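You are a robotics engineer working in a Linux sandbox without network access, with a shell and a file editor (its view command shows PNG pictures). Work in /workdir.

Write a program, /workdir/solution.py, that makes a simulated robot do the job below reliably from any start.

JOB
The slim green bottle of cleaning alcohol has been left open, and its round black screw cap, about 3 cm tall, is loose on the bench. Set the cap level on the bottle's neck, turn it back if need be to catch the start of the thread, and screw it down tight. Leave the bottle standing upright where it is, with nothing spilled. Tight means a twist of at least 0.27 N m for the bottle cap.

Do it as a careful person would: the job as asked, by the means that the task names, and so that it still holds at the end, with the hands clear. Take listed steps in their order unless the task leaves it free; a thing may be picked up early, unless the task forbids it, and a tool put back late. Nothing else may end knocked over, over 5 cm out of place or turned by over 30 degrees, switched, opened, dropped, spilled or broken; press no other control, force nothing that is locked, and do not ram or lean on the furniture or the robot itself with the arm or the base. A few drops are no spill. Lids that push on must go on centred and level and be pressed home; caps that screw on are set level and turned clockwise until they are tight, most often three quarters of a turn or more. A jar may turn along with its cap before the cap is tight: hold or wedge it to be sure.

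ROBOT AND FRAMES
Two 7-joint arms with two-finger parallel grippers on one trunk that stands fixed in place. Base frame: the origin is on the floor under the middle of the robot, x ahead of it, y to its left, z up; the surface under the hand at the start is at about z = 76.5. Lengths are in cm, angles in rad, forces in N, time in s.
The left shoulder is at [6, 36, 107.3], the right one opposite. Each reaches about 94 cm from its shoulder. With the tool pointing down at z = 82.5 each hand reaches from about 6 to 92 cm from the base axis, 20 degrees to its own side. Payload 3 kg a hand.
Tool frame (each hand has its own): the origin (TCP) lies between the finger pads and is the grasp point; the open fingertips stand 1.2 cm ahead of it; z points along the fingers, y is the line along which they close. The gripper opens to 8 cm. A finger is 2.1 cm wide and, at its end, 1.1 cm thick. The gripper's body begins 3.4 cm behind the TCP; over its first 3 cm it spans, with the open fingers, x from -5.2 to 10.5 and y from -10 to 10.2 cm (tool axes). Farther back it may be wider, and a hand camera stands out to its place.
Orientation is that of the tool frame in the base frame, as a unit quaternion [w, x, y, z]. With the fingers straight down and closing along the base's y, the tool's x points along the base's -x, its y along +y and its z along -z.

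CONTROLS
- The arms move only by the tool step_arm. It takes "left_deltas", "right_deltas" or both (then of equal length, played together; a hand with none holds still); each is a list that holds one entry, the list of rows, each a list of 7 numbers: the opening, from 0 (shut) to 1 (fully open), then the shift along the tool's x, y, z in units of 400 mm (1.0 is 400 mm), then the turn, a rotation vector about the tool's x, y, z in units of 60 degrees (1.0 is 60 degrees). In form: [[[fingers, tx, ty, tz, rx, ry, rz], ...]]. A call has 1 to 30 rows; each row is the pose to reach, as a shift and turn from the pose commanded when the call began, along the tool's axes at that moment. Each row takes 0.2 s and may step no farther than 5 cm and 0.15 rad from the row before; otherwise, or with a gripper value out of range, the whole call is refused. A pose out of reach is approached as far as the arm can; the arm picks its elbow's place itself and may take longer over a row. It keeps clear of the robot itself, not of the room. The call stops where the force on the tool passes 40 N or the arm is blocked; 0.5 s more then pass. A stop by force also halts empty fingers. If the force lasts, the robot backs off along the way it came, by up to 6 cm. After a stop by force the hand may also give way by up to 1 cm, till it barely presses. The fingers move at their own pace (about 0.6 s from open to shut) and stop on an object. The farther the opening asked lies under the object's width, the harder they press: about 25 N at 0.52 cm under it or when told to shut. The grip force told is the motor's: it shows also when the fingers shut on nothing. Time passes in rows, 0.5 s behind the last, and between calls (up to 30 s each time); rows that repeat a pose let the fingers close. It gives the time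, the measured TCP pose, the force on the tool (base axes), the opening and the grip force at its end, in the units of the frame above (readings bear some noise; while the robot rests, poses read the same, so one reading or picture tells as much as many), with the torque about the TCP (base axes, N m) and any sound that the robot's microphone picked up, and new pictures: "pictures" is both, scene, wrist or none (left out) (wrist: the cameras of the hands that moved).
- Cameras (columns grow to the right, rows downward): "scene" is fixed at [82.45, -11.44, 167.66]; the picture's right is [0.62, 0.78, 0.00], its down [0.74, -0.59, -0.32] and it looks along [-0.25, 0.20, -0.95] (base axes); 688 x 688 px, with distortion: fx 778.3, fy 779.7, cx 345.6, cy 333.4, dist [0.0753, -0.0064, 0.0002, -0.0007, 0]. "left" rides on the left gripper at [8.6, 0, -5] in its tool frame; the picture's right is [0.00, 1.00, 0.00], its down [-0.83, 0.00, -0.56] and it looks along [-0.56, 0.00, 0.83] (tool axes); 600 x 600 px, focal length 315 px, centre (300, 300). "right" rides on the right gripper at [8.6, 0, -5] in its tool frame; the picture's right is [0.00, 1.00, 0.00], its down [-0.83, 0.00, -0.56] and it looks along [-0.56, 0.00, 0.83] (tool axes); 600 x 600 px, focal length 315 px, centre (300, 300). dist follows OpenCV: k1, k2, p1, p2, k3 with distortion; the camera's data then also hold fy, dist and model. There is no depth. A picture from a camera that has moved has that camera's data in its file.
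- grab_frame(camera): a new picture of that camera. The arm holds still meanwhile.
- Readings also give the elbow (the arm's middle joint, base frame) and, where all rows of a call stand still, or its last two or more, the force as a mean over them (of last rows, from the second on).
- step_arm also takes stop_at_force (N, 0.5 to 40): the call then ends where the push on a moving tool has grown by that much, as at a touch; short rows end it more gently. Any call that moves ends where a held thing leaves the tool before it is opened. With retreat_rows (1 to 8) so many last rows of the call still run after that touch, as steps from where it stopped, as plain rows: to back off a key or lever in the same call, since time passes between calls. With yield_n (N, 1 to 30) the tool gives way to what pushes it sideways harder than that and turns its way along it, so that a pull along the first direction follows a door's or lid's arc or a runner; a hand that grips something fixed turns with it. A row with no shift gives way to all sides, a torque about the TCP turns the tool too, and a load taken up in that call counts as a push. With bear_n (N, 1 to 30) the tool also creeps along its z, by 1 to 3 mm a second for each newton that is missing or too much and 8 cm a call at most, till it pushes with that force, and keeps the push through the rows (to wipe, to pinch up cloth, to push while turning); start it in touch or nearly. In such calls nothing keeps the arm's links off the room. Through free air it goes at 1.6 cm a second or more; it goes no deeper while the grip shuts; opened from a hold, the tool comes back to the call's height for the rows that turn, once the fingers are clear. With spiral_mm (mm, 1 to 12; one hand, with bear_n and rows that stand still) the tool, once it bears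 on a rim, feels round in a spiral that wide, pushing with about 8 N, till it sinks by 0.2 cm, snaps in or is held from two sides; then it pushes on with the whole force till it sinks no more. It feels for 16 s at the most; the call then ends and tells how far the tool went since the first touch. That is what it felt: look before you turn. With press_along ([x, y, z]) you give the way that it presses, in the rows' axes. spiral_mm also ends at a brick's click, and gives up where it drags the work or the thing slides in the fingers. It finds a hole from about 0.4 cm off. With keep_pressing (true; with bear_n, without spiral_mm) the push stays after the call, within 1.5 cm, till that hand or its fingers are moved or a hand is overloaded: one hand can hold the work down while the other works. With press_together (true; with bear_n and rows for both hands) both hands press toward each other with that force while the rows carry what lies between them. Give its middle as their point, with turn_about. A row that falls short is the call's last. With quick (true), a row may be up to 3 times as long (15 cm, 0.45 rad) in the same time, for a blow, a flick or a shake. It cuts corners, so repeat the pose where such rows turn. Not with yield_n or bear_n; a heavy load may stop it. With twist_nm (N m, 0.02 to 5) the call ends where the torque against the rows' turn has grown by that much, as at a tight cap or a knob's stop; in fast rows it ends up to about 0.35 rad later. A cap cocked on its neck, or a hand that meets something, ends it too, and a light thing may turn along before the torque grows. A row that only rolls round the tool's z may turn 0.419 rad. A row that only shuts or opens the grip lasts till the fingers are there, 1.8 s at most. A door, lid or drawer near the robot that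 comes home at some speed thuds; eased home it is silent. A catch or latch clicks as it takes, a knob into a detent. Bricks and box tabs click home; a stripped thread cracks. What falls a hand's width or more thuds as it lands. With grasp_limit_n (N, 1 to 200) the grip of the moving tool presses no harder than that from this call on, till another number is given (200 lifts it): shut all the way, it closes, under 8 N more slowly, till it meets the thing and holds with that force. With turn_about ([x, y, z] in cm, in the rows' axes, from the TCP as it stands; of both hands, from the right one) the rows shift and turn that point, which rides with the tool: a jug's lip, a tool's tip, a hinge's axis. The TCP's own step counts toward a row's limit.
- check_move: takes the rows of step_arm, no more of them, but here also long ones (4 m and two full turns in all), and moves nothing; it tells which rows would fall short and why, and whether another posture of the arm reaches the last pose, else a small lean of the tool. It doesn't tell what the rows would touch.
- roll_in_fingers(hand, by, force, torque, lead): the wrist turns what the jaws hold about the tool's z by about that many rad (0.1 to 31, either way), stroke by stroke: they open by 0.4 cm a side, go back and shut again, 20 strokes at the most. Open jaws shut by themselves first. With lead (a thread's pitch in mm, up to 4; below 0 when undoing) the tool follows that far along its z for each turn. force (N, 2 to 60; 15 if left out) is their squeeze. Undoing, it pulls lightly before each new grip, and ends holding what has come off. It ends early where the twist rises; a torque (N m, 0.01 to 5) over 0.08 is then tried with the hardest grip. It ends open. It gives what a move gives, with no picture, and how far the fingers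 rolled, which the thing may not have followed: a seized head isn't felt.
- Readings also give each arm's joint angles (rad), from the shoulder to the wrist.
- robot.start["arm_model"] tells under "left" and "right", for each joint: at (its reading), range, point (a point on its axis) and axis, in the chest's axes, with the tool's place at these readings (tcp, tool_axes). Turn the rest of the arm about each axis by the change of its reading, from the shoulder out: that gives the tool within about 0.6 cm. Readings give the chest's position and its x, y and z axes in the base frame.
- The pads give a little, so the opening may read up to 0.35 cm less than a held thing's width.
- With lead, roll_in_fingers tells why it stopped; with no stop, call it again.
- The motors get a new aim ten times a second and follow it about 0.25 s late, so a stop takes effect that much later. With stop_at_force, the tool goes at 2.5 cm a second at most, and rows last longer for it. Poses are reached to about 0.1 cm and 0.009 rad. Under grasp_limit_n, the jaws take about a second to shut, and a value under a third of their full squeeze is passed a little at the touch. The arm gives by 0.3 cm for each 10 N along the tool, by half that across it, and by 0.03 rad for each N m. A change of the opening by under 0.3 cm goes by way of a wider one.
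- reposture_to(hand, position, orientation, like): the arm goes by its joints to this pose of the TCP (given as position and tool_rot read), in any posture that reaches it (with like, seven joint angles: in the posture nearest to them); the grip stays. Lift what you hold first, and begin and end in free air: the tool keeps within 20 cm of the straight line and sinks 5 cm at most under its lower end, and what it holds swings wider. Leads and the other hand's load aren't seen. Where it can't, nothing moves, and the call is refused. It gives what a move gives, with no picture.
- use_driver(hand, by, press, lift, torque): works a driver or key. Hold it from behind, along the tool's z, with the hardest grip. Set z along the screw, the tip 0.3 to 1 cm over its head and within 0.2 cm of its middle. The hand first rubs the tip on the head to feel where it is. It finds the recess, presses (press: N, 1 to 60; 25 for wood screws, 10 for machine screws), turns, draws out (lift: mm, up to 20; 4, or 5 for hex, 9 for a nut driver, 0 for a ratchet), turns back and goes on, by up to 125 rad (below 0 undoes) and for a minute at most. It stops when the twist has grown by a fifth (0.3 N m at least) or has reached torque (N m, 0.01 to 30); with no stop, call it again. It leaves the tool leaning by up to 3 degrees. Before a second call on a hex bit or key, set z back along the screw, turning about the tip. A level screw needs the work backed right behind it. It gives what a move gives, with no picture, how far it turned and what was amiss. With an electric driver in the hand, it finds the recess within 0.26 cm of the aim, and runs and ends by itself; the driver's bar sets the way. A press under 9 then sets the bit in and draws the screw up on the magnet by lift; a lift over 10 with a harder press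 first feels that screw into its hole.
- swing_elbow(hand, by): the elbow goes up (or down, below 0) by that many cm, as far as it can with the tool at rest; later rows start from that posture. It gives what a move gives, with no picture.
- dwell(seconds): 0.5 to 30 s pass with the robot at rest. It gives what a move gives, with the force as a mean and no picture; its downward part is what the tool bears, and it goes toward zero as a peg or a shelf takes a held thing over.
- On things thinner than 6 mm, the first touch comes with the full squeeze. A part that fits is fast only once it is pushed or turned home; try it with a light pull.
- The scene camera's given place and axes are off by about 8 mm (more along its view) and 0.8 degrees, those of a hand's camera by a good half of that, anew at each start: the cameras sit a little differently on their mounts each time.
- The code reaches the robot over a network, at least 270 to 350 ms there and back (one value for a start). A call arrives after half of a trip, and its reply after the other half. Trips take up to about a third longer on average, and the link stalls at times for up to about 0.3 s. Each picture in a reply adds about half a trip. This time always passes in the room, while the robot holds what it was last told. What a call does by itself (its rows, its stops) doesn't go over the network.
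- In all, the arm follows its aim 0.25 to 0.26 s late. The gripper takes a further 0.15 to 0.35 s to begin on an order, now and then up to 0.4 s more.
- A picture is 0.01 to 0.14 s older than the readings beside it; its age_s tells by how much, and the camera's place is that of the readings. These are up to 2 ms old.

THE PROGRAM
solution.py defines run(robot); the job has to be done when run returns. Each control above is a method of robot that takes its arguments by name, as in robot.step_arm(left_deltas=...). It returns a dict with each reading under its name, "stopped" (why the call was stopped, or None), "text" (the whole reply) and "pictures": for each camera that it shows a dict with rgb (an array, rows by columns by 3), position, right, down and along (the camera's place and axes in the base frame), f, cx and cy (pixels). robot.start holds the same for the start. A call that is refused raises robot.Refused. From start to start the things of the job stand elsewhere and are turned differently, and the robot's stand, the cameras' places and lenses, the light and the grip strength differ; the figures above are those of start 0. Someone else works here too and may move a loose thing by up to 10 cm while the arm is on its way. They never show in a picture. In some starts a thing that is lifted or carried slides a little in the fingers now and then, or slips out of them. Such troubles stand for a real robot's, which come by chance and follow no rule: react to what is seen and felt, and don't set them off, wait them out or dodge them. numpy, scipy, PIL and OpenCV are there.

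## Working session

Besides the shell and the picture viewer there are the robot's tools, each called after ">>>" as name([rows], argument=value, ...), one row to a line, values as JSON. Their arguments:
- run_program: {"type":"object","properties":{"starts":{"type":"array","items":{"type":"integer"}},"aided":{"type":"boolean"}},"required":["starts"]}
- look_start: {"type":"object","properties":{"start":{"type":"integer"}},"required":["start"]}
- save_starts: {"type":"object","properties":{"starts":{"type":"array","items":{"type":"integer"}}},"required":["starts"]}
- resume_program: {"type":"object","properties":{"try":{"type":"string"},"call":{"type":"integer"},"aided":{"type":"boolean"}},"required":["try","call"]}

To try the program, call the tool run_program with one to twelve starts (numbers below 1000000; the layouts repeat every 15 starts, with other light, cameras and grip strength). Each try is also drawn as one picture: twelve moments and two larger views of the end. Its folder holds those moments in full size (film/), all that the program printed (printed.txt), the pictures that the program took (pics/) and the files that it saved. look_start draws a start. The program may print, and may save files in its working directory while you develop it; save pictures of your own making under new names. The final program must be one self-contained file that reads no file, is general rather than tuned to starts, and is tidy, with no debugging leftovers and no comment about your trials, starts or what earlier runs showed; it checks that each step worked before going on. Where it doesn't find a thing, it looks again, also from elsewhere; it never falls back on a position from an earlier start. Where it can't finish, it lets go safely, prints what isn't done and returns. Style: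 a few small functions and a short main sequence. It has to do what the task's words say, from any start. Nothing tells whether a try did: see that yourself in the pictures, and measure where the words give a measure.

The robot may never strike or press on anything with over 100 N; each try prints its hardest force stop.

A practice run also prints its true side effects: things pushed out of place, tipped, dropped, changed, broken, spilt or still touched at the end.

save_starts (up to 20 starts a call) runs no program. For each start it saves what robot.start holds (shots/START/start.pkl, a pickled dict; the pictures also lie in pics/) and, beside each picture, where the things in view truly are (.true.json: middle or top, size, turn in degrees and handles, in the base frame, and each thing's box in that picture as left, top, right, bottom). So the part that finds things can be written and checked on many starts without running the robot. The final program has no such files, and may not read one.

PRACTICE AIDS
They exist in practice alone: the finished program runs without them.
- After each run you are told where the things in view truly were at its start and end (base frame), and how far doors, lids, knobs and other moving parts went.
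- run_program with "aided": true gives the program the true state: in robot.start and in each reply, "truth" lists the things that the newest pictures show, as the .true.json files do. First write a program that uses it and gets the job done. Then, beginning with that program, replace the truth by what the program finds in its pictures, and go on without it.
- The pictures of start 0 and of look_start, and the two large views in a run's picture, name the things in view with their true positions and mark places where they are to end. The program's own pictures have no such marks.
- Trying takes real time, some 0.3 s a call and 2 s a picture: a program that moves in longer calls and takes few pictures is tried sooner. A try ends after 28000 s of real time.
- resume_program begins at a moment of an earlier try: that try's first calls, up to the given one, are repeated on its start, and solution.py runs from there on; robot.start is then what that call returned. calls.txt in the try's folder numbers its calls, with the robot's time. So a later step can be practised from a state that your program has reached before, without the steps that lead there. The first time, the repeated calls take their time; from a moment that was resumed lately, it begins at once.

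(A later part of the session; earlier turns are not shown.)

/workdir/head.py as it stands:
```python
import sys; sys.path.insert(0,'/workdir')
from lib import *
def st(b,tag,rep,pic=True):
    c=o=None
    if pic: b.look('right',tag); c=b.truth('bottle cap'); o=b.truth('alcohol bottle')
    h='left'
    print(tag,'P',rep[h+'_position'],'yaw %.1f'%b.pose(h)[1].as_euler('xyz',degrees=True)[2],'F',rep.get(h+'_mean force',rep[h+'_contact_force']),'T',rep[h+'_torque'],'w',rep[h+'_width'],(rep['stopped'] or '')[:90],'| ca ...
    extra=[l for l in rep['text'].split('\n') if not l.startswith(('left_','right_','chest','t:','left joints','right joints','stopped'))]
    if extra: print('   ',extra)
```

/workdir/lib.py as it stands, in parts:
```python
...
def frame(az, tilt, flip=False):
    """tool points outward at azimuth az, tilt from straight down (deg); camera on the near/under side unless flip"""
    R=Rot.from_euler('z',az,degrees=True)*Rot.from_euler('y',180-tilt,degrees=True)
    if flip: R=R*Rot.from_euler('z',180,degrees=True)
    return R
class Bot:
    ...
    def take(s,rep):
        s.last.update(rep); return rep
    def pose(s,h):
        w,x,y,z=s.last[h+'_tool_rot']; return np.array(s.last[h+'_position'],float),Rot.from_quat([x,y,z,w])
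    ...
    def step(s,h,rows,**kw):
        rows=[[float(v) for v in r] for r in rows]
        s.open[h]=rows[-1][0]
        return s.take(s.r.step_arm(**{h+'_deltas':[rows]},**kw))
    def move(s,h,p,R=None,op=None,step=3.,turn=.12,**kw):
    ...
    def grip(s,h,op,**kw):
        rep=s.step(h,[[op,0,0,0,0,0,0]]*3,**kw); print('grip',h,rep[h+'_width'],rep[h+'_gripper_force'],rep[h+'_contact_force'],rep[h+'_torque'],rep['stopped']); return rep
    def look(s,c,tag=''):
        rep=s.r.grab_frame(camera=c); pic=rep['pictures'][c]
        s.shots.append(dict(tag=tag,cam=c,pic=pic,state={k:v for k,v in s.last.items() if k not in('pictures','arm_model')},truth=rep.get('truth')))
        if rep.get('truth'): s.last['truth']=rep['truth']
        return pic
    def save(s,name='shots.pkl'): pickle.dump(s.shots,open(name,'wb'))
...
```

>>> resume_program(try="runs/004_start1", call=55, aided=true)

```text
start 1: the program ran to its end; ended at 155 s after 45 calls; force stops 1, the hardest at 41 N; side effects: alcohol is still touched; alcohol/cap is still touched; picture: runs/005_start1/film.png
truly, at the start (base frame, cm): alcohol bottle middle [71.6, -1.8, 84.0], turned 178.0 degrees; bottle cap middle [57.0, 25.0, 76.5], turned -90.0 degrees; tweezer leaf middle [48.2, 30.9, 75.4], turned to -0.0 degrees (shut 0.0, open 4.0); tweezers middle [47.9, 32.2, 75.5], turned 76.0 degrees; red test probe middle [54.4, 39.6, 75.5], turned 97.0 degrees; thread seal tape spool middle [61.1, 37.0, 76.3], turned -90.0 degrees; red probe lead middle [50.5, 41.2, 75.3]; bridge rectifier middle [61.2, 31.0, 75.2], turned -98.0 degrees; amber screwdriver middle [61.4, 44.3, 75.7], turned -151.0 degrees; driver chip middle [48.3, 43.0, 75.1], turned -50.0 degrees; desoldering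 pump middle [60.7, 17.5, 76.3], turned -173.0 degrees; faulty led board middle [58.7, 51.2, 77.8], turned -104.0 degrees; pump release button middle [64.6, 17.9, 77.5], slid to -0.0 (shut 0.0, open 0.3); faulty led bulb middle [62.5, 50.2, 76.9], turned -104.0 degrees; pump plunger middle [66.3, 18.1, 76.6], slid to 3.8 (shut 0.0, open 4.0); black probe lead middle [54.7, 51.9, 75.4]
truly, at the end (base frame, cm): alcohol bottle middle [71.8, -2.0, 84.0], turned 78.0 degrees; bottle cap middle [71.8, -2.0, 91.4], turned -110.0 degrees; worn green sponge middle [61.8, -11.2, 78.0]; spring stand iron heat wheel middle [84.8, 2.5, 87.8], turned to 162.0 degrees (shut 0.0, open 270.0); teal sponge middle [64.7, -3.6, 78.3]; spare led board middle [67.0, -15.1, 79.3], turned -93.0 degrees; broken charger shell middle [78.0, 0.2, 77.1], turned -70.0 degrees; broken plug shell middle [73.5, -9.3, 77.0], turned -40.0 degrees; short stand iron heat wheel middle [77.4, 10.8, 83.3], turned to 162.0 degrees (shut 0.0, open 270.0); spring stand iron cord middle [62.1, -19.8, 78.0]; spare led bulb middle [70.9, -15.3, 78.4], turned -93.0 degrees; spring stand soldering iron middle [89.2, 3.8, 84.7], turned -163.0 degrees; short stand soldering iron middle [82.7, 10.3, 81.5], turned 175.0 degrees; short stand iron cord middle [63.1, -21.3, 77.1]; scrap circuit board middle [83.4, -6.8, 77.2], turned -145.0 degrees; flux brush middle [64.1, -23.9, 77.0], turned -85.0 degrees
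truly, parts that move: tweezer leaf turns from 0 (shut) to 4 (open) degrees: -0 at the start, -0 to -0 on the way, -0 at the end; pump release button slides from 0 (shut) to 3 (open) mm: -0 at the start, -0 to -0 on the way, -0 at the end; pump plunger slides from 0 (shut) to 40 (open) mm: 38 at the start, 38 to 38 on the way, 38 at the end; spring stand iron heat wheel turns from 0 (shut) to 270 (open) degrees: 162 at the start, 162 to 162 on the way, 162 at the end; short stand iron heat wheel turns from 0 (shut) to 270 (open) degrees: 162 at the start, 162 to 162 on the way, 162 at the end; multimeter dial turns from 0 (shut) to 345 (open) degrees: 345 at the start, 345 to 345 on the way, 345 at the end; iron strip switch turns from -12 (shut) to 12 (open) degrees: -12 at the start, -12 to -12 on the way, -12 at the end
 ['left hand out of reach, approached as far as the arm can: row 5 (row 5: joint 7 at its end (1 is at the shoulder); short by 0.0 cm and 0.07 rad)', 'stops so far: 2, the hardest at 41 N']
grip left 3.59 0.0 [-0.1, 0.3, -0.3] [0.04, 0.03, 0.02] None
grip left 2.4 42.9 [0.5, -0.8, -0.1] [0.02, 0.03, 0.01] None
open P [71.7, -1.95, 91.84] yaw 159.0 F [0.07, -0.21, -0.02] T [0.02, 0.03, 0.01] w 2.4  | cap ([71.8, -2.0, 91.4], 9.0, 0) bot ([71.8, -1.9, 84.0], -163.0, 0)
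    ['stops so far: 2, the hardest at 41 N']
fwd P [71.82, -2.18, 91.84] yaw 99.1 F [-2.11, -1.78, 19.64] T [-0.17, 0.3, 0.07] w 2.4  | cap ([71.8, -2.3, 91.4], -51.0, 0) bot ([71.8, -2.3, 84.0], 137.0, 0)
    ['stops so far: 2, the hardest at 41 N']
fwd P [71.79, -2.12, 91.81] yaw 38.9 F [-1.17, -1.4, 20.13] T [-0.11, 0.3, 0.12] w 2.4  | cap ([71.7, -2.2, 91.4], -111.0, 0) bot ([71.7, -2.2, 84.0], 77.0, 0)
    ['stops so far: 2, the hardest at 41 N']
fwd P [71.79, -2.13, 91.81] yaw -21.0 F [-1.5, -0.87, 19.84] T [-0.1, 0.27, 0.08] w 2.4  | cap ([71.7, -2.1, 91.4], -171.0, 0) bot ([71.7, -2.1, 84.0], 17.0, 0)
    ['stops so far: 2, the hardest at 41 N']
fwd P [71.78, -2.14, 91.81] yaw -80.9 F [-2.3, -1.09, 21.07] T [0.04, 0.25, 0.04] w 2.4  | cap ([71.8, -2.0, 91.4], 129.0, 0) bot ([71.7, -2.0, 84.0], -43.0, 0)
    ['stops so far: 2, the hardest at 41 N']
grip left 3.57 0.0 [0.2, -0.7, -0.1] [0.0, -0.01, 0.0] None
grip left 2.44 42.9 [0.2, 0.9, -0.2] [-0.03, 0.01, -0.04] None
open P [71.67, -1.91, 90.6] yaw 158.7 F [-0.14, 0.03, 0.19] T [-0.03, 0.01, -0.04] w 2.44  | cap ([71.8, -2.0, 91.4], 129.0, 0) bot ([71.8, -2.0, 84.0], -43.0, 0)
    ['stops so far: 2, the hardest at 41 N']
fwd P [71.85, -2.25, 90.56] yaw 98.9 F [-2.0, -1.97, 29.89] T [-0.1, 0.39, 0.05] w 2.38  | cap ([71.9, -2.4, 91.4], 69.0, 0) bot ([71.9, -2.4, 84.0], -103.0, 0)
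    ['stops so far: 2, the hardest at 41 N']
fwd P [71.81, -2.18, 90.57] yaw 39.0 F [-2.09, -1.06, 30.59] T [0.0, 0.47, 0.08] w 2.38  | cap ([71.7, -2.3, 91.4], 9.0, 1) bot ([71.7, -2.3, 84.0], -163.0, 0)
    ['stops so far: 2, the hardest at 41 N']
fwd P [71.77, -2.21, 90.57] yaw -21.1 F [-2.21, -1.49, 29.77] T [-0.02, 0.37, 0.06] w 2.38  | cap ([71.6, -2.2, 91.4], -51.0, 0) bot ([71.6, -2.2, 84.0], 138.0, 0)
    ['stops so far: 2, the hardest at 41 N']
fwd P [71.82, -2.18, 90.57] yaw -80.8 F [-2.73, -1.22, 30.18] T [-0.05, 0.36, 0.04] w 2.38  | cap ([71.8, -2.0, 91.4], -110.0, 0) bot ([71.8, -2.0, 84.0], 78.0, 0)
    ['stops so far: 2, the hardest at 41 N']
```

```bash
cd /workdir; grep -v "stops so far: 2, the hardest at 41 N'\]$" runs/005_start1/printed.txt | head -22 | cut -c1-330
```

```text
bear P [71.69, -1.77, 92.24] yaw 150.0 F [-0.42, 0.9, 5.08] T [0.05, 0.12, -0.04] w 2.41  | cap ([71.7, -1.8, 91.7], -120.0, 0) bot ([71.7, -1.8, 84.0], 178.0, 0)
back P [71.65, -1.84, 92.24] yaw -150.0 F [-0.56, 0.45, 5.26] T [0.05, 0.12, 0.02] w 2.41  | cap ([71.7, -1.8, 91.7], -60.0, 0) bot ([71.7, -1.8, 84.0], -125.0, 0)
back P [71.61, -1.8, 92.25] yaw -118.7 F [0.3, -0.4, 1.0] T [-0.01, 0.03, 0.01] w 2.41 stopped in row 7 (left hand): the arm was blocked (arm near the other arm); the commanded  | cap ([71.7, -1.8, 91.7], -29.0, 0) bot ([71.6, -1.8, 84.0], -93.0, 0)
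    ['stops so far: 1']
fwd P [71.72, -1.82, 92.17] yaw -178.6 F [-3.05, 1.66, 19.5] T [0.14, 0.21, 0.07] w 2.41  | cap ([71.7, -1.8, 91.6], -89.0, 0) bot ([71.7, -1.8, 84.0], -96.0, 0)
    ['stops so far: 1']
fwd P [71.82, -1.84, 92.11] yaw 121.5 F [-2.12, 1.76, 20.12] T [0.0, 0.24, 0.01] w 2.41  | cap ([71.8, -1.9, 91.5], -148.0, 0) bot ([71.8, -1.8, 84.0], -96.0, 0)
    ['stops so far: 1']
fwd P [71.76, -1.84, 92.04] yaw 61.6 F [-1.81, 1.64, 20.09] T [0.03, 0.4, -0.04] w 2.41  | cap ([71.7, -1.9, 91.4], 152.0, 1) bot ([71.8, -1.8, 84.0], -97.0, 0)
    ['stops so far: 1']
fwd P [71.81, -1.82, 91.98] yaw 1.5 F [-0.87, 0.48, 20.01] T [0.06, 0.18, -0.03] w 2.41  | cap ([71.8, -1.8, 91.4], 92.0, 0) bot ([71.8, -1.8, 84.0], -98.0, 0)
    ['stops so far: 1']
fwd P [71.73, -1.85, 91.96] yaw -58.6 F [-0.85, -0.67, 20.16] T [0.07, 0.26, 0.08] w 2.41  | cap ([71.7, -1.8, 91.4], 31.0, 0) bot ([71.7, -1.9, 84.0], -141.0, 0)
    ['stops so far: 1']
fwd P [71.76, -1.92, 91.95] yaw -80.9 F [-0.1, -0.2, 3.2] T [0.0, 0.15, -0.04] w 2.41 stopped in row 6 (left hand): the force on the tool passed its limit at 41 N (the readings | cap ([71.8, -1.9, 91.4], 9.0, 0) bot ([71.8, -1.9, 84.0], -163.0, 0)
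grip left 3.59 0.0 [-0.1, 0.3, -0.3] [0.04, 0.03, 0.02] None
grip left 2.4 42.9 [0.5, -0.8, -0.1] [0.02, 0.03, 0.01] None
open P [71.7, -1.95, 91.84] yaw 159.0 F [0.07, -0.21, -0.02] T [0.02, 0.03, 0.01] w 2.4  | cap ([71.8, -2.0, 91.4], 9.0, 0) bot ([71.8, -1.9, 84.0], -163.0, 0)
fwd P [71.82, -2.18, 91.84] yaw 99.1 F [-2.11, -1.78, 19.64] T [-0.17, 0.3, 0.07] w 2.4  | cap ([71.8, -2.3, 91.4], -51.0, 0) bot ([71.8, -2.3, 84.0], 137.0, 0)
fwd P [71.79, -2.12, 91.81] yaw 38.9 F [-1.17, -1.4, 20.13] T [-0.11, 0.3, 0.12] w 2.4  | cap ([71.7, -2.2, 91.4], -111.0, 0) bot ([71.7, -2.2, 84.0], 77.0, 0)
fwd P [71.79, -2.13, 91.81] yaw -21.0 F [-1.5, -0.87, 19.84] T [-0.1, 0.27, 0.08] w 2.4  | cap ([71.7, -2.1, 91.4], -171.0, 0) bot ([71.7, -2.1, 84.0], 17.0, 0)
fwd P [71.78, -2.14, 91.81] yaw -80.9 F [-2.3, -1.09, 21.07] T [0.04, 0.25, 0.04] w 2.4  | cap ([71.8, -2.0, 91.4], 129.0, 0) bot ([71.7, -2.0, 84.0], -43.0, 0)
```

```bash
cd /workdir; tail -3 runs/005_start1/calls.txt; cat head.py > solution.py; cat >> solution.py <<'E'
def chk(b,h,p,R,n=20):
    rows=b.rows(h,p,R,b.open[h],n=n)
    return b.r.check_move(**{h+'_deltas':[[[float(v) for v in r] for r in rows]]})['text']
def run(robot):
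    b=Bot(robot); b.take(robot.dwell(seconds=.5)); b.open['left']=0
    for i in range(4): rep=b.step('left',[[0,0,0,0,0,0,.1*k] for k in range(1,11)],bear_n=10)
    st(b,'down',rep)
    p,R=b.pose('left'); b.move('left',p+[0,0,.5],op=.45); b.move('left',[71.75,-1.85,92],frame(-20,0)*Rot.from_euler('z',0)); b.grip('left',0)
    for tw in (.1,.14,.18,.22,.26,.3):
        rep=b.step('left',[[0,0,0,0,0,0,0]]*10,bear_n=30)
        rep=b.step('left',[[0,0,0,0,0,0,.04*k] for k in range(1,13)],bear_n=30,twist_nm=tw); st(b,'tw %.2f'%tw,rep)
    p,R=b.pose('left'); b.move('left',p+[0,0,1],op=.6); b.move('left',p+[0,0,12]); b.move('left',[55,25,115],frame(0,0),op=2.45/8)
    b.move('right',[50,-15,110],frame(20,45))
    R=frame(20,90,True); q=R.as_quat()
    try:
        rep=b.take(robot.reposture_to(hand='right',position=[62,-3,102],orientation=[q[3],*q[:3]])); print(rep['right_joint angles'],rep['right_position'],rep['right_tool_rot'])
    except robot.Refused as e: print(e)
    b.grip('right',.5); b.look('scene')
    p,R=b.pose('right')
    for az in (-70,-40,-10,20,50,80,110):
        b.move('left',p+[0,0,18],frame(az,0))
        print(az,chk(b,'left',p+[0,0,3],frame(az,0),30))
    b.save()
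E
```

```text
98 149.5 s grab_frame
99 154.1 s step_arm
100 154.4 s grab_frame
```

>>> resume_program(try="runs/004_start1", call=55, aided=true)

```text
start 1: the program ran to its end; ended at 136 s after 48 calls; force stops 1, the hardest at 44 N; side effects: none; picture: runs/006_start1/film.png
truly, at the start (base frame, cm): alcohol bottle middle [71.6, -1.8, 84.0], turned 178.0 degrees; bottle cap middle [57.0, 25.0, 76.5], turned -90.0 degrees; tweezer leaf middle [48.2, 30.9, 75.4], turned to -0.0 degrees (shut 0.0, open 4.0); tweezers middle [47.9, 32.2, 75.5], turned 76.0 degrees; red test probe middle [54.4, 39.6, 75.5], turned 97.0 degrees; thread seal tape spool middle [61.1, 37.0, 76.3], turned -90.0 degrees; red probe lead middle [50.5, 41.2, 75.3]; bridge rectifier middle [61.2, 31.0, 75.2], turned -98.0 degrees; amber screwdriver middle [61.4, 44.3, 75.7], turned -151.0 degrees; driver chip middle [48.3, 43.0, 75.1], turned -50.0 degrees; desoldering pump middle [60.7, 17.5, 76.3], turned -173.0 degrees; faulty led board middle [58.7, 51.2, 77.8], turned -104.0 degrees; pump release button middle [64.6, 17.9, 77.5], slid to -0.0 (shut 0.0, open 0.3); faulty led bulb middle [62.5, 50.2, 76.9], turned -104.0 degrees; pump plunger middle [66.3, 18.1, 76.6], slid to 3.8 (shut 0.0, open 4.0); black probe lead middle [54.7, 51.9, 75.4]
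truly, at the end (base frame, cm): alcohol bottle middle [71.6, -2.2, 84.0], turned 174.0 degrees; short stand iron plug middle [48.7, -23.0, 80.1], turned 90.0 degrees; bottle cap middle [71.6, -2.2, 91.4], turned 5.0 degrees; iron strip switch middle [48.6, -17.5, 78.1], turned to -12.0 degrees (shut -12.0, open 12.0); spring stand iron plug middle [48.7, -29.0, 80.1], turned 90.0 degrees; worn green sponge middle [61.8, -11.2, 78.0]; spring stand iron cord middle [62.1, -19.8, 78.0]; spare led board middle [67.0, -15.1, 79.3], turned -93.0 degrees; short stand iron cord middle [63.1, -21.3, 77.1]; teal sponge middle [64.7, -3.6, 78.3]; flux brush middle [64.1, -23.9, 77.0], turned -85.0 degrees; spare led bulb middle [70.9, -15.3, 78.4], turned -93.0 degrees; spare bulb diffuser middle [69.5, -23.0, 78.3], turned -90.0 degrees; empty bulb housing middle [55.0, 7.8, 76.9], turned 71.0 degrees; broken plug shell middle [73.5, -9.3, 77.0], turned -40.0 degrees; plastic tub middle [82.8, -19.5, 84.0], turned -90.0 degrees
truly, parts that move: tweezer leaf turns from 0 (shut) to 4 (open) degrees: -0 at the start, -0 to -0 on the way, -0 at the end; pump release button slides from 0 (shut) to 3 (open) mm: -0 at the start, -0 to -0 on the way, -0 at the end; pump plunger slides from 0 (shut) to 40 (open) mm: 38 at the start, 38 to 38 on the way, 38 at the end; spring stand iron heat wheel turns from 0 (shut) to 270 (open) degrees: 162 at the start, 162 to 162 on the way, 162 at the end; short stand iron heat wheel turns from 0 (shut) to 270 (open) degrees: 162 at the start, 162 to 162 on the way, 162 at the end; iron strip switch turns from -12 (shut) to 12 (open) degrees: -12 at the start, -12 to -12 on the way, -12 at the end
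re reaches the last pose from here)
move left to [ 49.94 -14.88 128.02] err [ 20.95  13.3  -33.84] rot 1.815 F [-0.6, 0.6, -0.7] T [-0.02, -0.01, -0.03] w 2.39 stop None J [-0.175, 1.52, 1.691, 1.176, -1.588, 1.698, -3.641]
-10 left hand would fall short: row 1, 2, 3, 4, 5, 6, 7, 8, 9, 10, 11, 12, 13, 14, 15, 16, 17, 18, 19, 20, 21, 22, 23, 24, 25, 26, 27, 28, 29, 30 (row 1: joint 7 at its end (1 is at the shoulder); short by 1.0 cm and 0.052 rad; no clear posture reaches the last pose from here; it does with the tool turned by [-0.262, 0.052, 0.0] rad about the base axes)
move left to [ 49.94 -14.88 128.02] err [ 20.96  13.3  -33.76] rot 1.291 F [-0.6, -0.7, 0.3] T [0.02, 0.02, -0.02] w 2.39 stop None J [-0.175, 1.518, 1.691, 1.176, -1.587, 1.698, -3.641]
20 left hand would fall short: row 1, 2, 3, 4, 5, 6, 7, 8, 9, 10, 11, 12, 13, 14, 15, 16, 17, 18, 19, 20, 21, 22, 23, 24, 25, 26, 27, 28, 29, 30 (row 1: joint 7 at its end (1 is at the shoulder); short by 0.9 cm and 0.035 rad; no clear posture reaches the last pose from here)
move left to [ 49.94 -14.88 128.02] err [ 20.47  13.14 -33.16] rot 0.751 F [-0.1, 0.5, 0.0] T [0.0, 0.03, 0.05] w 2.39 stop None J [-0.182, 1.511, 1.695, 1.194, -1.578, 1.705, -3.646]
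50 left hand would fall short: row 1, 2, 3, 4, 5, 6, 7, 8, 9, 10, 11, 12, 13, 14, 15, 16, 17, 18, 19, 20, 21, 22, 23, 24, 25, 26, 27, 28, 29, 30 (row 1: joint 7 at its end (1 is at the shoulder); short by 0.6 cm and 0.017 rad; no clear posture reaches the last pose from here; it does with the tool turned by [-0.192, 0.175, 0.0] rad about the base axes)
move left to [ 49.94 -14.88 128.02] err [ 1.84  1.22 -2.89] rot 0.027 F [0.4, 0.2, -0.5] T [-0.01, 0.0, 0.03] w 2.39 stop None J [0.274, 1.155, 2.035, 0.841, -1.534, 2.171, -3.636]
80 left hand would fall short: row 11, 12, 13, 14, 15, 16, 17, 18, 19, 20, 21, 22, 23, 24, 25, 26, 27, 28, 29, 30 (row 11: the arm would meet the other arm; short by 0.5 cm and 0.0 rad; no clear posture reaches the last pose from here; it does with the tool turned by [-0.524, 0.087, 0.0] rad about the base axes)
move left to [ 49.94 -14.88 128.02] err [-0.14 -0.03  0.15] rot 0.009 F [0.4, -0.1, 0.4] T [0.0, -0.03, -0.01] w 2.39 stop None J [0.517, 1.016, 1.89, 0.485, -1.566, 2.206, -3.276]
110 left hand would fall short: row 10, 11, 12, 13, 14, 15, 16, 17, 18, 19, 20, 21, 22, 23, 24, 25, 26, 27, 28, 29, 30 (row 10: the arm would meet the other arm; short by 0.3 cm and 0.0 rad; no clear posture reaches the last pose from here)
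```

```bash
cd /workdir; grep -v "stops so far" runs/006_start1/printed.txt | head -19 | cut -c1-300
```

```text
down P [71.53, -1.9, 92.03] yaw -83.5 F [1.0, -0.4, 3.2] T [0.04, -0.12, 0.0] w 2.42 stopped in row 10 (left hand): the force on the tool passed its limit at 44 N (the reading | cap ([71.6, -1.9, 91.4], 7.0, 1) bot ([71.7, -2.0, 84.0], 173.0, 1)
move left to [71.53 -1.9  92.53] err [-0.05  0.02 -0.11] rot 0.004 F [-0.9, 0.4, -0.2] T [0.01, 0.0, 0.04] w 3.65 stop None J [-0.133, 1.265, 1.288, 1.154, -1.189, 1.445, -3.644]
move left to [71.75 -1.85 92.  ] err [-0.24 -0.07  0.51] rot 2.016 F [-1.3, 0.2, -0.7] T [0.03, 0.03, -0.01] w 3.65 stop None J [-0.152, 1.386, 1.461, 1.14, -1.368, 1.545, -3.641]
grip left 2.4 42.9 [0.7, -0.1, 0.0] [0.02, 0.0, -0.02] None
tw 0.10 P [71.62, -1.92, 92.45] yaw -85.4 F [-0.8, 2.0, 30.9] T [0.01, 0.23, 0.03] w 2.4  | cap ([71.7, -2.2, 91.4], 5.0, 0) bot ([71.7, -2.2, 84.0], 173.0, 0)
tw 0.14 P [71.53, -1.91, 92.45] yaw -85.5 F [-0.5, 0.1, 30.1] T [-0.19, 0.2, -0.01] w 2.4  | cap ([71.6, -2.2, 91.4], 5.0, 1) bot ([71.6, -2.2, 84.0], 173.0, 0)
tw 0.18 P [71.51, -1.93, 92.44] yaw -85.5 F [0.2, 0.2, 29.6] T [-0.17, 0.14, -0.01] w 2.4  | cap ([71.5, -2.2, 91.4], 5.0, 1) bot ([71.6, -2.2, 84.0], 173.0, 0)
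tw 0.22 P [71.43, -1.95, 92.47] yaw -85.6 F [2.7, 0.9, 30.9] T [-0.14, 0.12, -0.03] w 2.4  | cap ([71.5, -2.2, 91.4], 5.0, 1) bot ([71.6, -2.2, 84.0], 173.0, 1)
tw 0.26 P [71.4, -1.94, 92.47] yaw -86.0 F [3.2, -0.5, 30.0] T [-0.14, 0.07, 0.02] w 2.4  | cap ([71.4, -2.2, 91.4], 5.0, 1) bot ([71.5, -2.2, 84.0], 173.0, 1)
tw 0.30 P [71.34, -1.94, 92.45] yaw -86.0 F [2.4, -0.8, 31.3] T [-0.19, 0.02, 0.01] w 2.4  | cap ([71.4, -2.2, 91.4], 5.0, 1) bot ([71.5, -2.2, 84.0], 173.0, 1)
move left to [71.34 -1.94 93.45] err [-0.15  0.17 -2.4 ] rot 0.020 F [-0.3, 1.4, 0.2] T [-0.03, 0.0, 0.01] w 4.81 stop None J [-0.173, 1.525, 1.621, 1.171, -1.566, 1.632, -3.643]
move left to [ 71.34  -1.94 104.45] err [ -0.31   0.26 -10.46] rot 0.000 F [0.5, 0.1, 0.6] T [0.0, -0.02, 0.01] w 4.81 stop None J [-0.169, 1.504, 1.665, 1.166, -1.564, 1.681, -3.644]
move left to [ 55  25 115] err [ 15.94 -26.65 -20.93] rot 1.640 F [-0.4, 0.6, -0.2] T [-0.02, -0.01, 0.02] w 2.45 stop None J [-0.173, 1.503, 1.665, 1.171, -1.562, 1.681, -3.643]
move right to [ 50 -15 110] err [-0.05  0.07 -0.03] rot 0.007 F [0.3, 0.0, 0.7] T [0.0, -0.02, 0.0] w 7.97 stop None J [-0.138, -0.496, 0.744, 2.683, 0.965, 0.117, -0.6]
it found no way there; nothing moved
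grip right 3.99 0.2 [-0.6, 0.0, 0.1] [-0.04, 0.02, -0.01] None
move left to [ 49.94 -14.88 128.02] err [ 21.03  13.25 -33.96] rot 2.862 F [-0.4, -0.2, -0.5] T [0.0, 0.02, 0.01] w 2.45 stop None J [-0.171, 1.522, 1.689, 1.171, -1.59, 1.696, -3.643]
-70 left hand would fall short: row 1, 2, 3, 4, 5, 6, 7, 8, 9, 10, 11, 12, 13, 14, 15, 16, 17, 18, 19, 20, 21, 22, 23, 24, 25, 26, 27, 28, 29, 30 (row 1: joint 7 at its end (1 is at the shoulder); short by 1.0 cm and 0.087 rad; no clear posture reaches the last pose from here)
move left to [ 49.94 -14.88 128.02] err [ 21.03  13.25 -33.96] rot 2.338 F [1.1, -1.1, 0.7] T [0.03, -0.01, 0.01] w 2.45 stop None J [-0.171, 1.522, 1.689, 1.171, -1.59, 1.696, -3.643]
```

```bash
cd /workdir; cat >> lib.py <<'E'
from scipy.optimize import least_squares
class Arm:
    def __init__(s,start,h):
        m=start['arm_model'][h]; s.at=np.array(m['at']); s.rng=np.array(m['range']); s.pt=np.array(m['point'])+start['chest position']
        s.ax=np.array(m['axis']); s.ax/=np.linalg.norm(s.ax,axis=1)[:,None]; s.tcp=np.array(m['tcp'])+start['chest position']; s.R=Rot.from_matrix(np.array(m['tool_axes']).T)
    def fk(s,q,full=False):
        M=Rot.from_rotvec(s.ax*(q-s.at)[:,None]).as_matrix(); A=np.eye(3); t=np.zeros(3); pts=[]
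        for Mi,p in zip(M,s.pt):
            pts.append(A@p+t); t=t+A@(p-Mi@p); A=A@Mi
        P=A@s.tcp+t; R=Rot.from_matrix(A)*s.R
        return (P,R,np.array(pts)) if full else (P,R)
    def ik(s,p,R,q0,w=.02):
        def f(q):
            P,Q=s.fk(q); return np.r_[P-p,20*(Q*R.inv()).as_rotvec(),w*(q-q0)]
        r=least_squares(f,np.clip(q0,s.rng[:,0]+.06,s.rng[:,1]-.06),bounds=(s.rng[:,0]+.05,s.rng[:,1]-.05),max_nfev=60)
        return r.x,np.linalg.norm(r.fun[:6])
E
cat > t1.py <<'E'
from lib import *
st=pickle.load(open('shots/0/start.pkl','rb'))
rng=np.random.default_rng(0)
np.set_printoptions(precision=2,suppress=True,linewidth=150)
for h,p,R in [('right',[76.6,-9.2,86],frame(20,90,True)),('right',[76.6,-9.2,92],frame(20,85,False)),('right',[71.3,-12.7,86],frame(20,90,True)),('left',[81.6,-9.2,86],frame(-30,90,True)),('left',[81.6,-9.2,92.5],frame(-30,35,True)),('left',[81.6,-9.2,92.5],frame(-30,35,False))]:
    a=Arm(st,h); print(h,p)
    sols=[]
    for k in range(14):
        q0=a.at.copy() if k==0 else a.at+rng.normal(0,1,7)*[.3,.3,.7,.3,1.5,.5,2]
        q,e=a.ik(np.array(p),R,q0)
        if e<.05 and all(np.abs(q-s).max()>.7 for s in sols):
            sols.append(q); P,Q,pts=a.fk(q,True); print('  ',q,'elbow',pts[3],'wrist',pts[4])
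E
python3 t1.py
```

```text
right [76.6, -9.2, 86]
   [-0.52  1.22  0.96  1.79  2.81  0.92 -0.72] elbow [ 36.46 -45.82 113.8 ] wrist [ 59.12 -21.71  92.63]
   [ 1.2   1.15 -0.89  1.79 -2.81  0.92  0.62] elbow [ 23.25  -9.55 115.65] wrist [ 55.4  -11.47  93.16]
right [76.6, -9.2, 92]
right [71.3, -12.7, 86]
   [-0.61  1.06  0.91  2.04  2.81  1.05 -0.63] elbow [ 34.38 -47.86 118.28] wrist [ 53.63 -24.68  93.09]
   [ 1.32  1.1  -0.94  2.04 -2.81  1.04  0.68] elbow [ 19.94  -8.22 117.37] wrist [ 49.96 -14.6   92.86]
left [81.6, -9.2, 86]
   [ 0.05  1.38  0.84  1.06  2.81  0.6  -0.56] elbow [ 37.76  28.39 107.81] wrist [66.03  5.23 93.44]
   [ 0.98  1.33 -0.72  1.06 -2.81  0.6   0.44] elbow [ 28.53  12.42 108.97] wrist [61.81 -2.08 93.97]
left [81.6, -9.2, 92.5]
   [ 0.37  1.07  0.28  1.02 -0.42  0.48 -2.92] elbow [ 34.59  22.51 115.5 ] wrist [ 66.17   1.91 104.53]
left [81.6, -9.2, 92.5]
   [ 0.5   1.05  0.06  1.04 -0.11  0.45  0.08] elbow [ 33.38  20.47 115.98] wrist [ 65.42   0.91 104.42]
   [ 0.99  1.26 -0.9   0.96  1.14  0.67 -0.41] elbow [ 28.66  12.95 111.94] wrist [ 63.83  -3.01 104.83]
```

```bash
cd /workdir; cat head.py > solution.py; cat >> solution.py <<'E'
import re
def chk(b,h,p,R,n=20):
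    rows=b.rows(h,p,R,b.open[h],n=n)
    return b.r.check_move(**{h+'_deltas':[[[float(v) for v in r] for r in rows]]})['text']
def repost(b,h,p,R,like):
    q=R.as_quat()
    try:
        rep=b.take(b.r.reposture_to(hand=h,position=[float(v) for v in p],orientation=[float(v) for v in (q[3],*q[:3])],like=[float(v) for v in like])); print('repost',rep[h+'_joint angles'],rep[h+'_position'],rep['stopped'],rep['t'])
    except b.r.Refused as e: print(e)
def run(robot):
    st0=pickle.load(open('/workdir/shots/1/start.pkl','rb'))
    b=Bot(robot); b.take(robot.dwell(seconds=.5)); b.open['left']=0
    b.move('right',[48,-22,100],frame(40,45))
    for j in range(2):
        for i in range(2): rep=b.step('left',[[0,0,0,0,0,0,.1*k] for k in range(1,11)],bear_n=10)
        st(b,'down',rep)
        b.move('left',[71.7,-1.85,92.2],op=.45,step=.1); b.move('left',[71.7,-1.85,92.2],frame(-30,0)); b.grip('left',0)
    for tw in (.1,.14,.18,.22,.26):
        rep=b.step('left',[[0,0,0,0,0,0,0]]*10,bear_n=30)
        rep=b.step('left',[[0,0,0,0,0,0,.04*k] for k in range(1,13)],bear_n=30,twist_nm=tw); st(b,'tw %.2f'%tw,rep)
    p,R=b.pose('left'); b.move('left',p+[0,0,1],op=.6); b.move('left',p+[0,0,12]); b.move('left',[55,30,115],frame(0,0),op=2.45/8)
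    b.move('right',[55,-15,110],frame(20,45))
    R=frame(20,90,True); p=np.array([64,0,100.])
    q,e=Arm(st0,'right').ik(p,R,np.array([-0.52,1.22,0.96,1.79,2.6,0.92,-0.72])); print(q,e)
    repost(b,'right',p,R,q)
    b.grip('right',.5); b.look('scene')
    p,R=b.pose('right')
    for az,tilt,fl in [(-100,0,0),(-70,0,0),(-40,0,0),(-10,0,0),(20,0,0),(50,0,0),(80,0,0),(110,0,0),(140,0,0),(-160,0,0),(-130,0,0)]:
        if az==-160: 
            for a in (50,-40,-130): b.move('left',p+[0,0,20],frame(a,0))
        b.move('left',p+[0,0,20],frame(az,tilt,fl))
        t=chk(b,'left',p+[0,0,5],frame(az,tilt,fl),30); m=re.search(r'\(row (\d+): ([^;]*);',t)
        print('CLEAR',az,tilt,fl,m and (20-.5*int(m[1]),m[2]))
    b.save()
E
```

```text
(no output)
```

>>> resume_program(try="runs/004_start1", call=55, aided=true)

```text
start 1: the program ran to its end; ended at 193 s after 61 calls; force stops 0; side effects: none; picture: runs/007_start1/film.png
truly, at the start (base frame, cm): alcohol bottle middle [71.6, -1.8, 84.0], turned 178.0 degrees; bottle cap middle [57.0, 25.0, 76.5], turned -90.0 degrees; tweezer leaf middle [48.2, 30.9, 75.4], turned to -0.0 degrees (shut 0.0, open 4.0); tweezers middle [47.9, 32.2, 75.5], turned 76.0 degrees; red test probe middle [54.4, 39.6, 75.5], turned 97.0 degrees; thread seal tape spool middle [61.1, 37.0, 76.3], turned -90.0 degrees; red probe lead middle [50.5, 41.2, 75.3]; bridge rectifier middle [61.2, 31.0, 75.2], turned -98.0 degrees; amber screwdriver middle [61.4, 44.3, 75.7], turned -151.0 degrees; driver chip middle [48.3, 43.0, 75.1], turned -50.0 degrees; desoldering pump middle [60.7, 17.5, 76.3], turned -173.0 degrees; faulty led board middle [58.7, 51.2, 77.8], turned -104.0 degrees; pump release button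 middle [64.6, 17.9, 77.5], slid to -0.0 (shut 0.0, open 0.3); faulty led bulb middle [62.5, 50.2, 76.9], turned -104.0 degrees; pump plunger middle [66.3, 18.1, 76.6], slid to 3.8 (shut 0.0, open 4.0); black probe lead middle [54.7, 51.9, 75.4]
truly, at the end (base frame, cm): alcohol bottle middle [72.3, -3.2, 84.0], turned 68.0 degrees; bottle cap middle [72.3, -3.2, 91.4], turned -119.0 degrees; teal sponge middle [64.7, -3.6, 78.3]; short stand iron heat wheel middle [77.4, 10.8, 83.3], turned to 162.0 degrees (shut 0.0, open 270.0); spring stand iron heat wheel middle [84.8, 2.5, 87.8], turned to 162.0 degrees (shut 0.0, open 270.0); worn green sponge middle [61.8, -11.2, 78.0]; empty bulb housing middle [55.0, 7.8, 76.9], turned 71.0 degrees; spare led board middle [67.0, -15.1, 79.3], turned -93.0 degrees; broken plug shell middle [73.5, -9.3, 77.0], turned -40.0 degrees; short stand soldering iron middle [82.7, 10.3, 81.5], turned 175.0 degrees; broken charger shell middle [78.0, 0.2, 77.1], turned -70.0 degrees; spare led bulb middle [70.9, -15.3, 78.4], turned -93.0 degrees; spring stand soldering iron middle [89.2, 3.8, 84.7], turned -163.0 degrees; memory chip middle [72.1, 10.4, 75.1], turned -80.0 degrees; pump release button middle [64.6, 17.9, 77.5], slid to -0.0 (shut 0.0, open 0.3); desoldering pump middle [60.7, 17.5, 76.3], turned -173.0 degrees
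truly, parts that move: tweezer leaf turns from 0 (shut) to 4 (open) degrees: -0 at the start, -0 to -0 on the way, -0 at the end; pump release button slides from 0 (shut) to 3 (open) mm: -0 at the start, -0 to -0 on the way, -0 at the end; pump plunger slides from 0 (shut) to 40 (open) mm: 38 at the start, 38 to 38 on the way, 38 at the end; spring stand iron heat wheel turns from 0 (shut) to 270 (open) degrees: 162 at the start, 162 to 162 on the way, 162 at the end; short stand iron heat wheel turns from 0 (shut) to 270 (open) degrees: 162 at the start, 162 to 162 on the way, 162 at the end; iron strip switch turns from -12 (shut) to 12 (open) degrees: -12 at the start, -12 to -12 on the way, -12 at the end
+02] err [ 0.   -0.04  0.  ] rot 0.006 F [0.7, -0.3, 0.5] T [-0.06, -0.02, -0.04] w 2.47 stop None J [0.22, 0.492, 0.503, 1.105, -0.229, 1.6, -0.037]
CLEAR -40 0 0 None
move left to [ 6.3980e+01 -1.0000e-02  1.2001e+02] err [-0.04  0.04 -0.08] rot 0.004 F [-0.1, -0.1, 0.7] T [-0.01, -0.01, 0.0] w 2.47 stop None J [0.264, 0.469, 0.426, 1.127, -0.188, 1.578, 0.471]
CLEAR -10 0 0 None
move left to [ 6.3980e+01 -1.0000e-02  1.2001e+02] err [0.03 0.01 0.07] rot 0.003 F [-0.6, -0.3, 0.5] T [-0.02, 0.0, 0.01] w 2.47 stop None J [0.319, 0.471, 0.351, 1.105, -0.157, 1.592, 0.981]
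CLEAR 20 0 0 None
move left to [ 6.3980e+01 -1.0000e-02  1.2001e+02] err [ 0.05  0.01 -0.02] rot 0.003 F [0.3, 0.2, 0.6] T [0.01, 0.02, -0.01] w 2.47 stop None J [0.367, 0.463, 0.276, 1.11, -0.122, 1.585, 1.491]
CLEAR 50 0 0 None
move left to [ 6.3980e+01 -1.0000e-02  1.2001e+02] err [-0.12 -0.09 -0.08] rot 0.005 F [-0.6, -0.4, 0.9] T [0.0, 0.02, 0.0] w 2.47 stop None J [0.372, 0.454, 0.271, 1.126, -0.119, 1.574, 2.007]
CLEAR 80 0 0 None
move left to [ 6.3980e+01 -1.0000e-02  1.2001e+02] err [ 0.05 -0.18  0.05] rot 0.004 F [1.0, 0.4, -0.7] T [0.02, -0.02, 0.03] w 2.47 stop None J [1.274, 0.941, -1.543, 1.038, 0.998, 1.857, 2.08]
CLEAR 110 0 0 None
move left to [ 6.3980e+01 -1.0000e-02  1.2001e+02] err [0.11 0.   0.1 ] rot 0.486 F [-0.7, 0.6, -1.2] T [0.02, 0.02, 0.0] w 2.47 stop None J [1.262, 1.073, -1.745, 1.031, 1.206, 1.955, 2.072]
CLEAR 140 0 0 (19.5, 'the arm would meet the other arm')
move left to [ 6.3980e+01 -1.0000e-02  1.2001e+02] err [-0.05  0.14  0.03] rot 0.005 F [-0.5, 0.6, -0.6] T [0.02, 0.04, 0.0] w 2.47 stop None J [1.283, 1.028, -1.682, 1.054, 1.133, 1.916, 0.991]
move left to [ 6.3980e+01 -1.0000e-02  1.2001e+02] err [ 0.01 -0.09 -0.03] rot 0.007 F [0.1, -0.2, 0.6] T [0.01, 0.0, 0.02] w 2.47 stop None J [1.281, 0.934, -1.534, 1.045, 0.983, 1.848, -0.538]
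move left to [ 6.3980e+01 -1.0000e-02  1.2001e+02] err [0.   0.02 0.  ] rot 0.007 F [1.0, 0.2, -0.3] T [-0.04, -0.03, -0.03] w 2.47 stop None J [1.272, 0.831, -1.381, 1.063, 0.833, 1.78, -2.061]
move left to [ 6.3980e+01 -1.0000e-02  1.2001e+02] err [0.   0.03 0.  ] rot 0.007 F [0.4, 0.1, -0.4] T [-0.04, 0.06, -0.01] w 2.47 stop None J [1.278, 0.808, -1.351, 1.079, 0.803, 1.756, -2.588]
CLEAR -160 0 0 None
move left to [ 6.3980e+01 -1.0000e-02  1.2001e+02] err [ 0.03 -0.09  0.  ] rot 0.004 F [0.2, -0.2, -0.1] T [0.04, 0.01, 0.02] w 2.47 stop None J [1.281, 0.848, -1.408, 1.066, 0.857, 1.784, -2.072]
CLEAR -130 0 0 None
```

```bash
cd /workdir; grep -E "^(tw|down|repost|CLEAR|it |\[)" runs/007_start1/printed.txt | cut -c1-260
```

```text
down P [71.75, -1.84, 92.1] yaw 30.1 F [1.0, 0.8, 10.9] T [0.11, 0.11, 0.02] w 2.42  | cap ([71.7, -1.9, 91.5], 120.0, 0) bot ([71.8, -1.8, 84.0], 174.0, 0)
down P [71.81, -1.77, 91.99] yaw 30.1 F [0.6, -0.5, 9.4] T [-0.04, -0.05, 0.01] w 2.4  | cap ([71.7, -1.8, 91.4], 0.0, 1) bot ([71.8, -1.9, 84.0], 171.0, 1)
tw 0.10 P [72.06, -2.14, 92.27] yaw 135.8 F [0.2, 0.8, 3.1] T [-0.01, 0.01, -0.01] w 2.38 stopped in row 7 (left hand): the torque grew by the amount asked; the commanded pose is n | cap ([72.2, -2.3, 91.4], -14.0, 1) bot ([72.1, -2.1, 84.0], 169.0, 1)
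tw 0.14 P [72.42, -2.31, 92.26] yaw 118.7 F [-0.4, 1.7, 3.6] T [0.09, -0.01, -0.01] w 2.38 stopped in row 9 (left hand): the torque grew by the amount asked; the commanded pose is n | cap ([72.6, -2.4, 91.4], -32.0, 2) bot ([72.6, -2.2, 84.0], 154.0, 2)
tw 0.18 P [72.91, -2.49, 92.24] yaw 90.2 F [1.6, -1.2, 30.5] T [-0.27, 0.24, 0.08] w 2.38  | cap ([72.9, -2.7, 91.4], -61.0, 2) bot ([73.1, -2.6, 84.0], 125.0, 2)
tw 0.22 P [72.68, -2.68, 92.21] yaw 61.2 F [1.1, -3.0, 29.6] T [-0.22, 0.21, 0.09] w 2.38  | cap ([72.6, -2.9, 91.4], -90.0, 2) bot ([72.8, -3.0, 84.0], 97.0, 2)
tw 0.26 P [72.6, -2.72, 92.2] yaw 32.4 F [-2.8, -1.1, 30.5] T [0.09, 0.45, 0.07] w 2.38  | cap ([72.4, -2.8, 91.4], -119.0, 2) bot ([72.4, -3.0, 84.0], 68.0, 2)
[-0.77826852  1.67788     1.41099891  2.18690836  2.81234     1.0749632
repost [1.515, 0.55, -0.93, 2.131, -2.747, 0.815, 0.178] [63.98, -0.01, 100.01] None 154.3
CLEAR -100 0 0 None
CLEAR -70 0 0 None
CLEAR -40 0 0 None
CLEAR -10 0 0 None
CLEAR 20 0 0 None
CLEAR 50 0 0 None
CLEAR 80 0 0 None
CLEAR 110 0 0 None
CLEAR 140 0 0 (19.5, 'the arm would meet the other arm')
CLEAR -160 0 0 None
CLEAR -130 0 0 None
```

```bash
cd /workdir; python3 - <<'E'
s=open('solution.py').read()
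i=s.index('def run')
open('head.py','w').write(s[:i])
open('solution.py','w').write(s[:i]+'''def run(robot):
    st0=robot.start
    b=Bot(robot)
    b.move('left',[55,35,115],frame(0,0),op=2.45/8)
    b.move('right',[55,-15,110],frame(20,45))
    R=frame(20,90,True); p=np.array([70,0,100.])
    repost(b,'right',p,R,np.array([-0.52,1.22,0.96,1.79,2.6,0.92,-0.72]))
    b.grip('right',.5); b.look('scene')
    p,R=b.pose('right')
    for az,tilt,fl in [(20,0,0),(50,0,0),(-10,0,0),(-40,0,0),(-70,0,0),(-100,0,0),(-130,0,0),(-160,0,0),(-30,15,1),(-30,30,1),(-60,15,1),(-60,30,1)]:
        b.move('left',p+[0,0,19],frame(az,tilt,fl))
        rep=b.move('left',p+[0,0,5],frame(az,tilt,fl),step=.5,stop_at_force=3)
        print('CLEAR',az,tilt,fl,(b.pose('left')[0]-p).round(2),rep['left_contact_force'],(rep['stopped'] or '')[:110])
        if az in (20,-160): b.look('scene'); b.look('right')
        b.move('left',p+[0,0,19])
    b.save()
''')
E
```

```text
(no output)
```

>>> run_program(starts=[1])

```text
start 1: the program ran to its end; ended at 130 s after 45 calls; force stops 0; side effects: none; picture: runs/008_start1/film.png
truly, at the start (base frame, cm): alcohol bottle middle [71.6, -1.8, 84.0], turned 178.0 degrees; bottle cap middle [57.0, 25.0, 76.5], turned -90.0 degrees; tweezer leaf middle [48.2, 30.9, 75.4], turned to -0.0 degrees (shut 0.0, open 4.0); tweezers middle [47.9, 32.2, 75.5], turned 76.0 degrees; red test probe middle [54.4, 39.6, 75.5], turned 97.0 degrees; thread seal tape spool middle [61.1, 37.0, 76.3], turned -90.0 degrees; red probe lead middle [50.5, 41.2, 75.3]; bridge rectifier middle [61.2, 31.0, 75.2], turned -98.0 degrees; amber screwdriver middle [61.4, 44.3, 75.7], turned -151.0 degrees; driver chip middle [48.3, 43.0, 75.1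], turned -50.0 degrees; desoldering pump middle [60.7, 17.5, 76.3], turned -173.0 degrees; faulty led board middle [58.7, 51.2, 77.8], turned -104.0 degrees; pump release button middle [64.6, 17.9, 77.5], slid to -0.0 (shut 0.0, open 0.3); faulty led bulb middle [62.5, 50.2, 76.9], turned -104.0 degrees; pump plunger middle [66.3, 18.1, 76.6], slid to 3.8 (shut 0.0, open 4.0); black probe lead middle [54.7, 51.9, 75.4]
truly, at the end (base frame, cm): alcohol bottle middle [71.6, -1.8, 84.0], turned 178.0 degrees; spring stand iron heat wheel middle [84.8, 2.5, 87.8], turned to 162.0 degrees (shut 0.0, open 270.0); short stand iron heat wheel middle [77.4, 10.8, 83.3], turned to 162.0 degrees (shut 0.0, open 270.0); teal sponge middle [64.7, -3.6, 78.3]; spring stand soldering iron middle [89.2, 3.8, 84.7], turned -163.0 degrees; short stand soldering iron middle [82.7, 10.3, 81.5], turned 175.0 degrees; broken charger shell middle [78.0, 0.2, 77.1], turned -70.0 degrees; broken plug shell middle [73.5, -9.3, 77.0], turned -40.0 degrees; spare led board middle [67.0, -15.1, 79.3], turned -93.0 degrees; spare led bulb middle [70.9, -15.3, 78.4], turned -93.0 degrees; memory chip middle [72.1, 10.4, 75.1], turned -80.0 degrees; scrap circuit board middle [83.4, -6.8, 77.2], turned -145.0 degrees; empty bulb housing middle [55.0, 7.8, 76.9], turned 71.0 degrees; plastic tub middle [82.8, -19.5, 84.0], turned -90.0 degrees; spare iron tip middle [83.2, 10.9, 76.5], turned -95.0 degrees; pump release button middle [64.6, 17.9, 77.5], slid to -0.0 (shut 0.0, open 0.3)
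truly, parts that move: tweezer leaf turns from 0 (shut) to 4 (open) degrees: -0 at the start, -0 to -0 on the way, -0 at the end; pump release button slides from 0 (shut) to 3 (open) mm: -0 at the start, -0 to -0 on the way, -0 at the end; pump plunger slides from 0 (shut) to 40 (open) mm: 38 at the start, 38 to 38 on the way, 38 at the end; socket board switch turns from -12 (shut) to 12 (open) degrees: 12 at the start, 12 to 12 on the way, 12 at the end; iron strip switch turns from -12 (shut) to 12 (open) degrees: -12 at the start, -12 to -12 on the way, -12 at the end; short stand iron heat wheel turns from 0 (shut) to 270 (open) degrees: 162 at the start, 162 to 162 on the way, 162 at the end; spring stand iron heat wheel turns from 0 (shut) to 270 (open) degrees: 162 at the start, 162 to 162 on the way, 162 at the end
 0.761, -3.068]
move left to [ 69.99   0.   104.95] err [ 0.01 -0.    4.34] rot 0.005 F [0.9, 0.0, 0.6] T [-0.04, 0.04, -0.01] w 2.46 stop stopped in row 22 (left hand): the force on the tool changed by as much as was asked (hand on the other arm); the commanded pose now lies on the row's line, as far along as the tool got J [0.211, 0.346, 0.33, 1.756, -0.183, 0.538, -3.044]
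CLEAR -30 30 1 [0.01 0.   9.34] [0.9, 0.0, 0.6] stopped in row 22 (left hand): the force on the tool changed by as much as was asked (hand on the other arm); 
move left to [ 69.99   0.   118.95] err [-0.04  0.13 -0.03] rot 0.002 F [-0.1, -0.4, -1.6] T [0.02, 0.03, -0.02] w 2.46 stop None J [0.19, 0.279, 0.363, 1.6, -0.138, 0.757, -3.081]
move left to [ 69.99   0.   118.95] err [0.04 0.06 0.08] rot 0.006 F [-0.3, -0.7, -0.1] T [0.0, -0.04, 0.0] w 2.46 stop None J [0.154, 0.492, 0.463, 1.196, -0.086, 1.269, -3.632]
move left to [ 69.99   0.   104.95] err [ 0.07 -0.12  2.89] rot 0.003 F [-0.2, 0.3, 0.7] T [0.0, 0.04, -0.03] w 2.46 stop stopped in row 25 (left hand): the force on the tool changed by as much as was asked (hand on the other arm); the commanded pose now lies on the row's line, as far along as the tool got J [0.124, 0.508, 0.461, 1.464, -0.103, 0.993, -3.634]
CLEAR -60 15 1 [ 0.07 -0.12  7.89] [-0.2, 0.3, 0.7] stopped in row 25 (left hand): the force on the tool changed by as much as was asked (hand on the other arm); 
move left to [ 69.99   0.   118.95] err [ 0.1   0.01 -0.06] rot 0.000 F [0.4, -1.5, -0.2] T [-0.04, 0.0, 0.01] w 2.46 stop None J [0.143, 0.499, 0.48, 1.192, -0.106, 1.271, -3.622]
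move left to [ 69.99   0.   118.95] err [-0.02  0.02 -0.06] rot 0.008 F [0.8, 0.1, -0.5] T [0.03, -0.03, -0.01] w 2.46 stop None J [-0.258, 0.433, 0.888, 1.522, -0.098, 0.867, -3.641]
move left to [ 69.99   0.   104.95] err [-0.12 -0.13  3.45] rot 0.007 F [-0.2, 1.7, 0.8] T [-0.03, -0.02, -0.02] w 2.46 stop stopped in row 23 (left hand): the force on the tool changed by as much as was asked (hand on the other arm); the commanded pose now lies on the row's line, as far along as the tool got J [-0.401, 0.621, 1.052, 1.695, -0.382, 0.667, -3.505]
CLEAR -60 30 1 [-0.12 -0.13  8.45] [-0.2, 1.7, 0.8] stopped in row 23 (left hand): the force on the tool changed by as much as was asked (hand on the other arm); 
move left to [ 69.99   0.   118.95] err [-0.04  0.03  0.1 ] rot 0.006 F [-0.2, 0.0, -0.2] T [-0.01, 0.01, -0.01] w 2.46 stop None J [-0.414, 0.557, 1.133, 1.506, -0.314, 0.908, -3.52]
```

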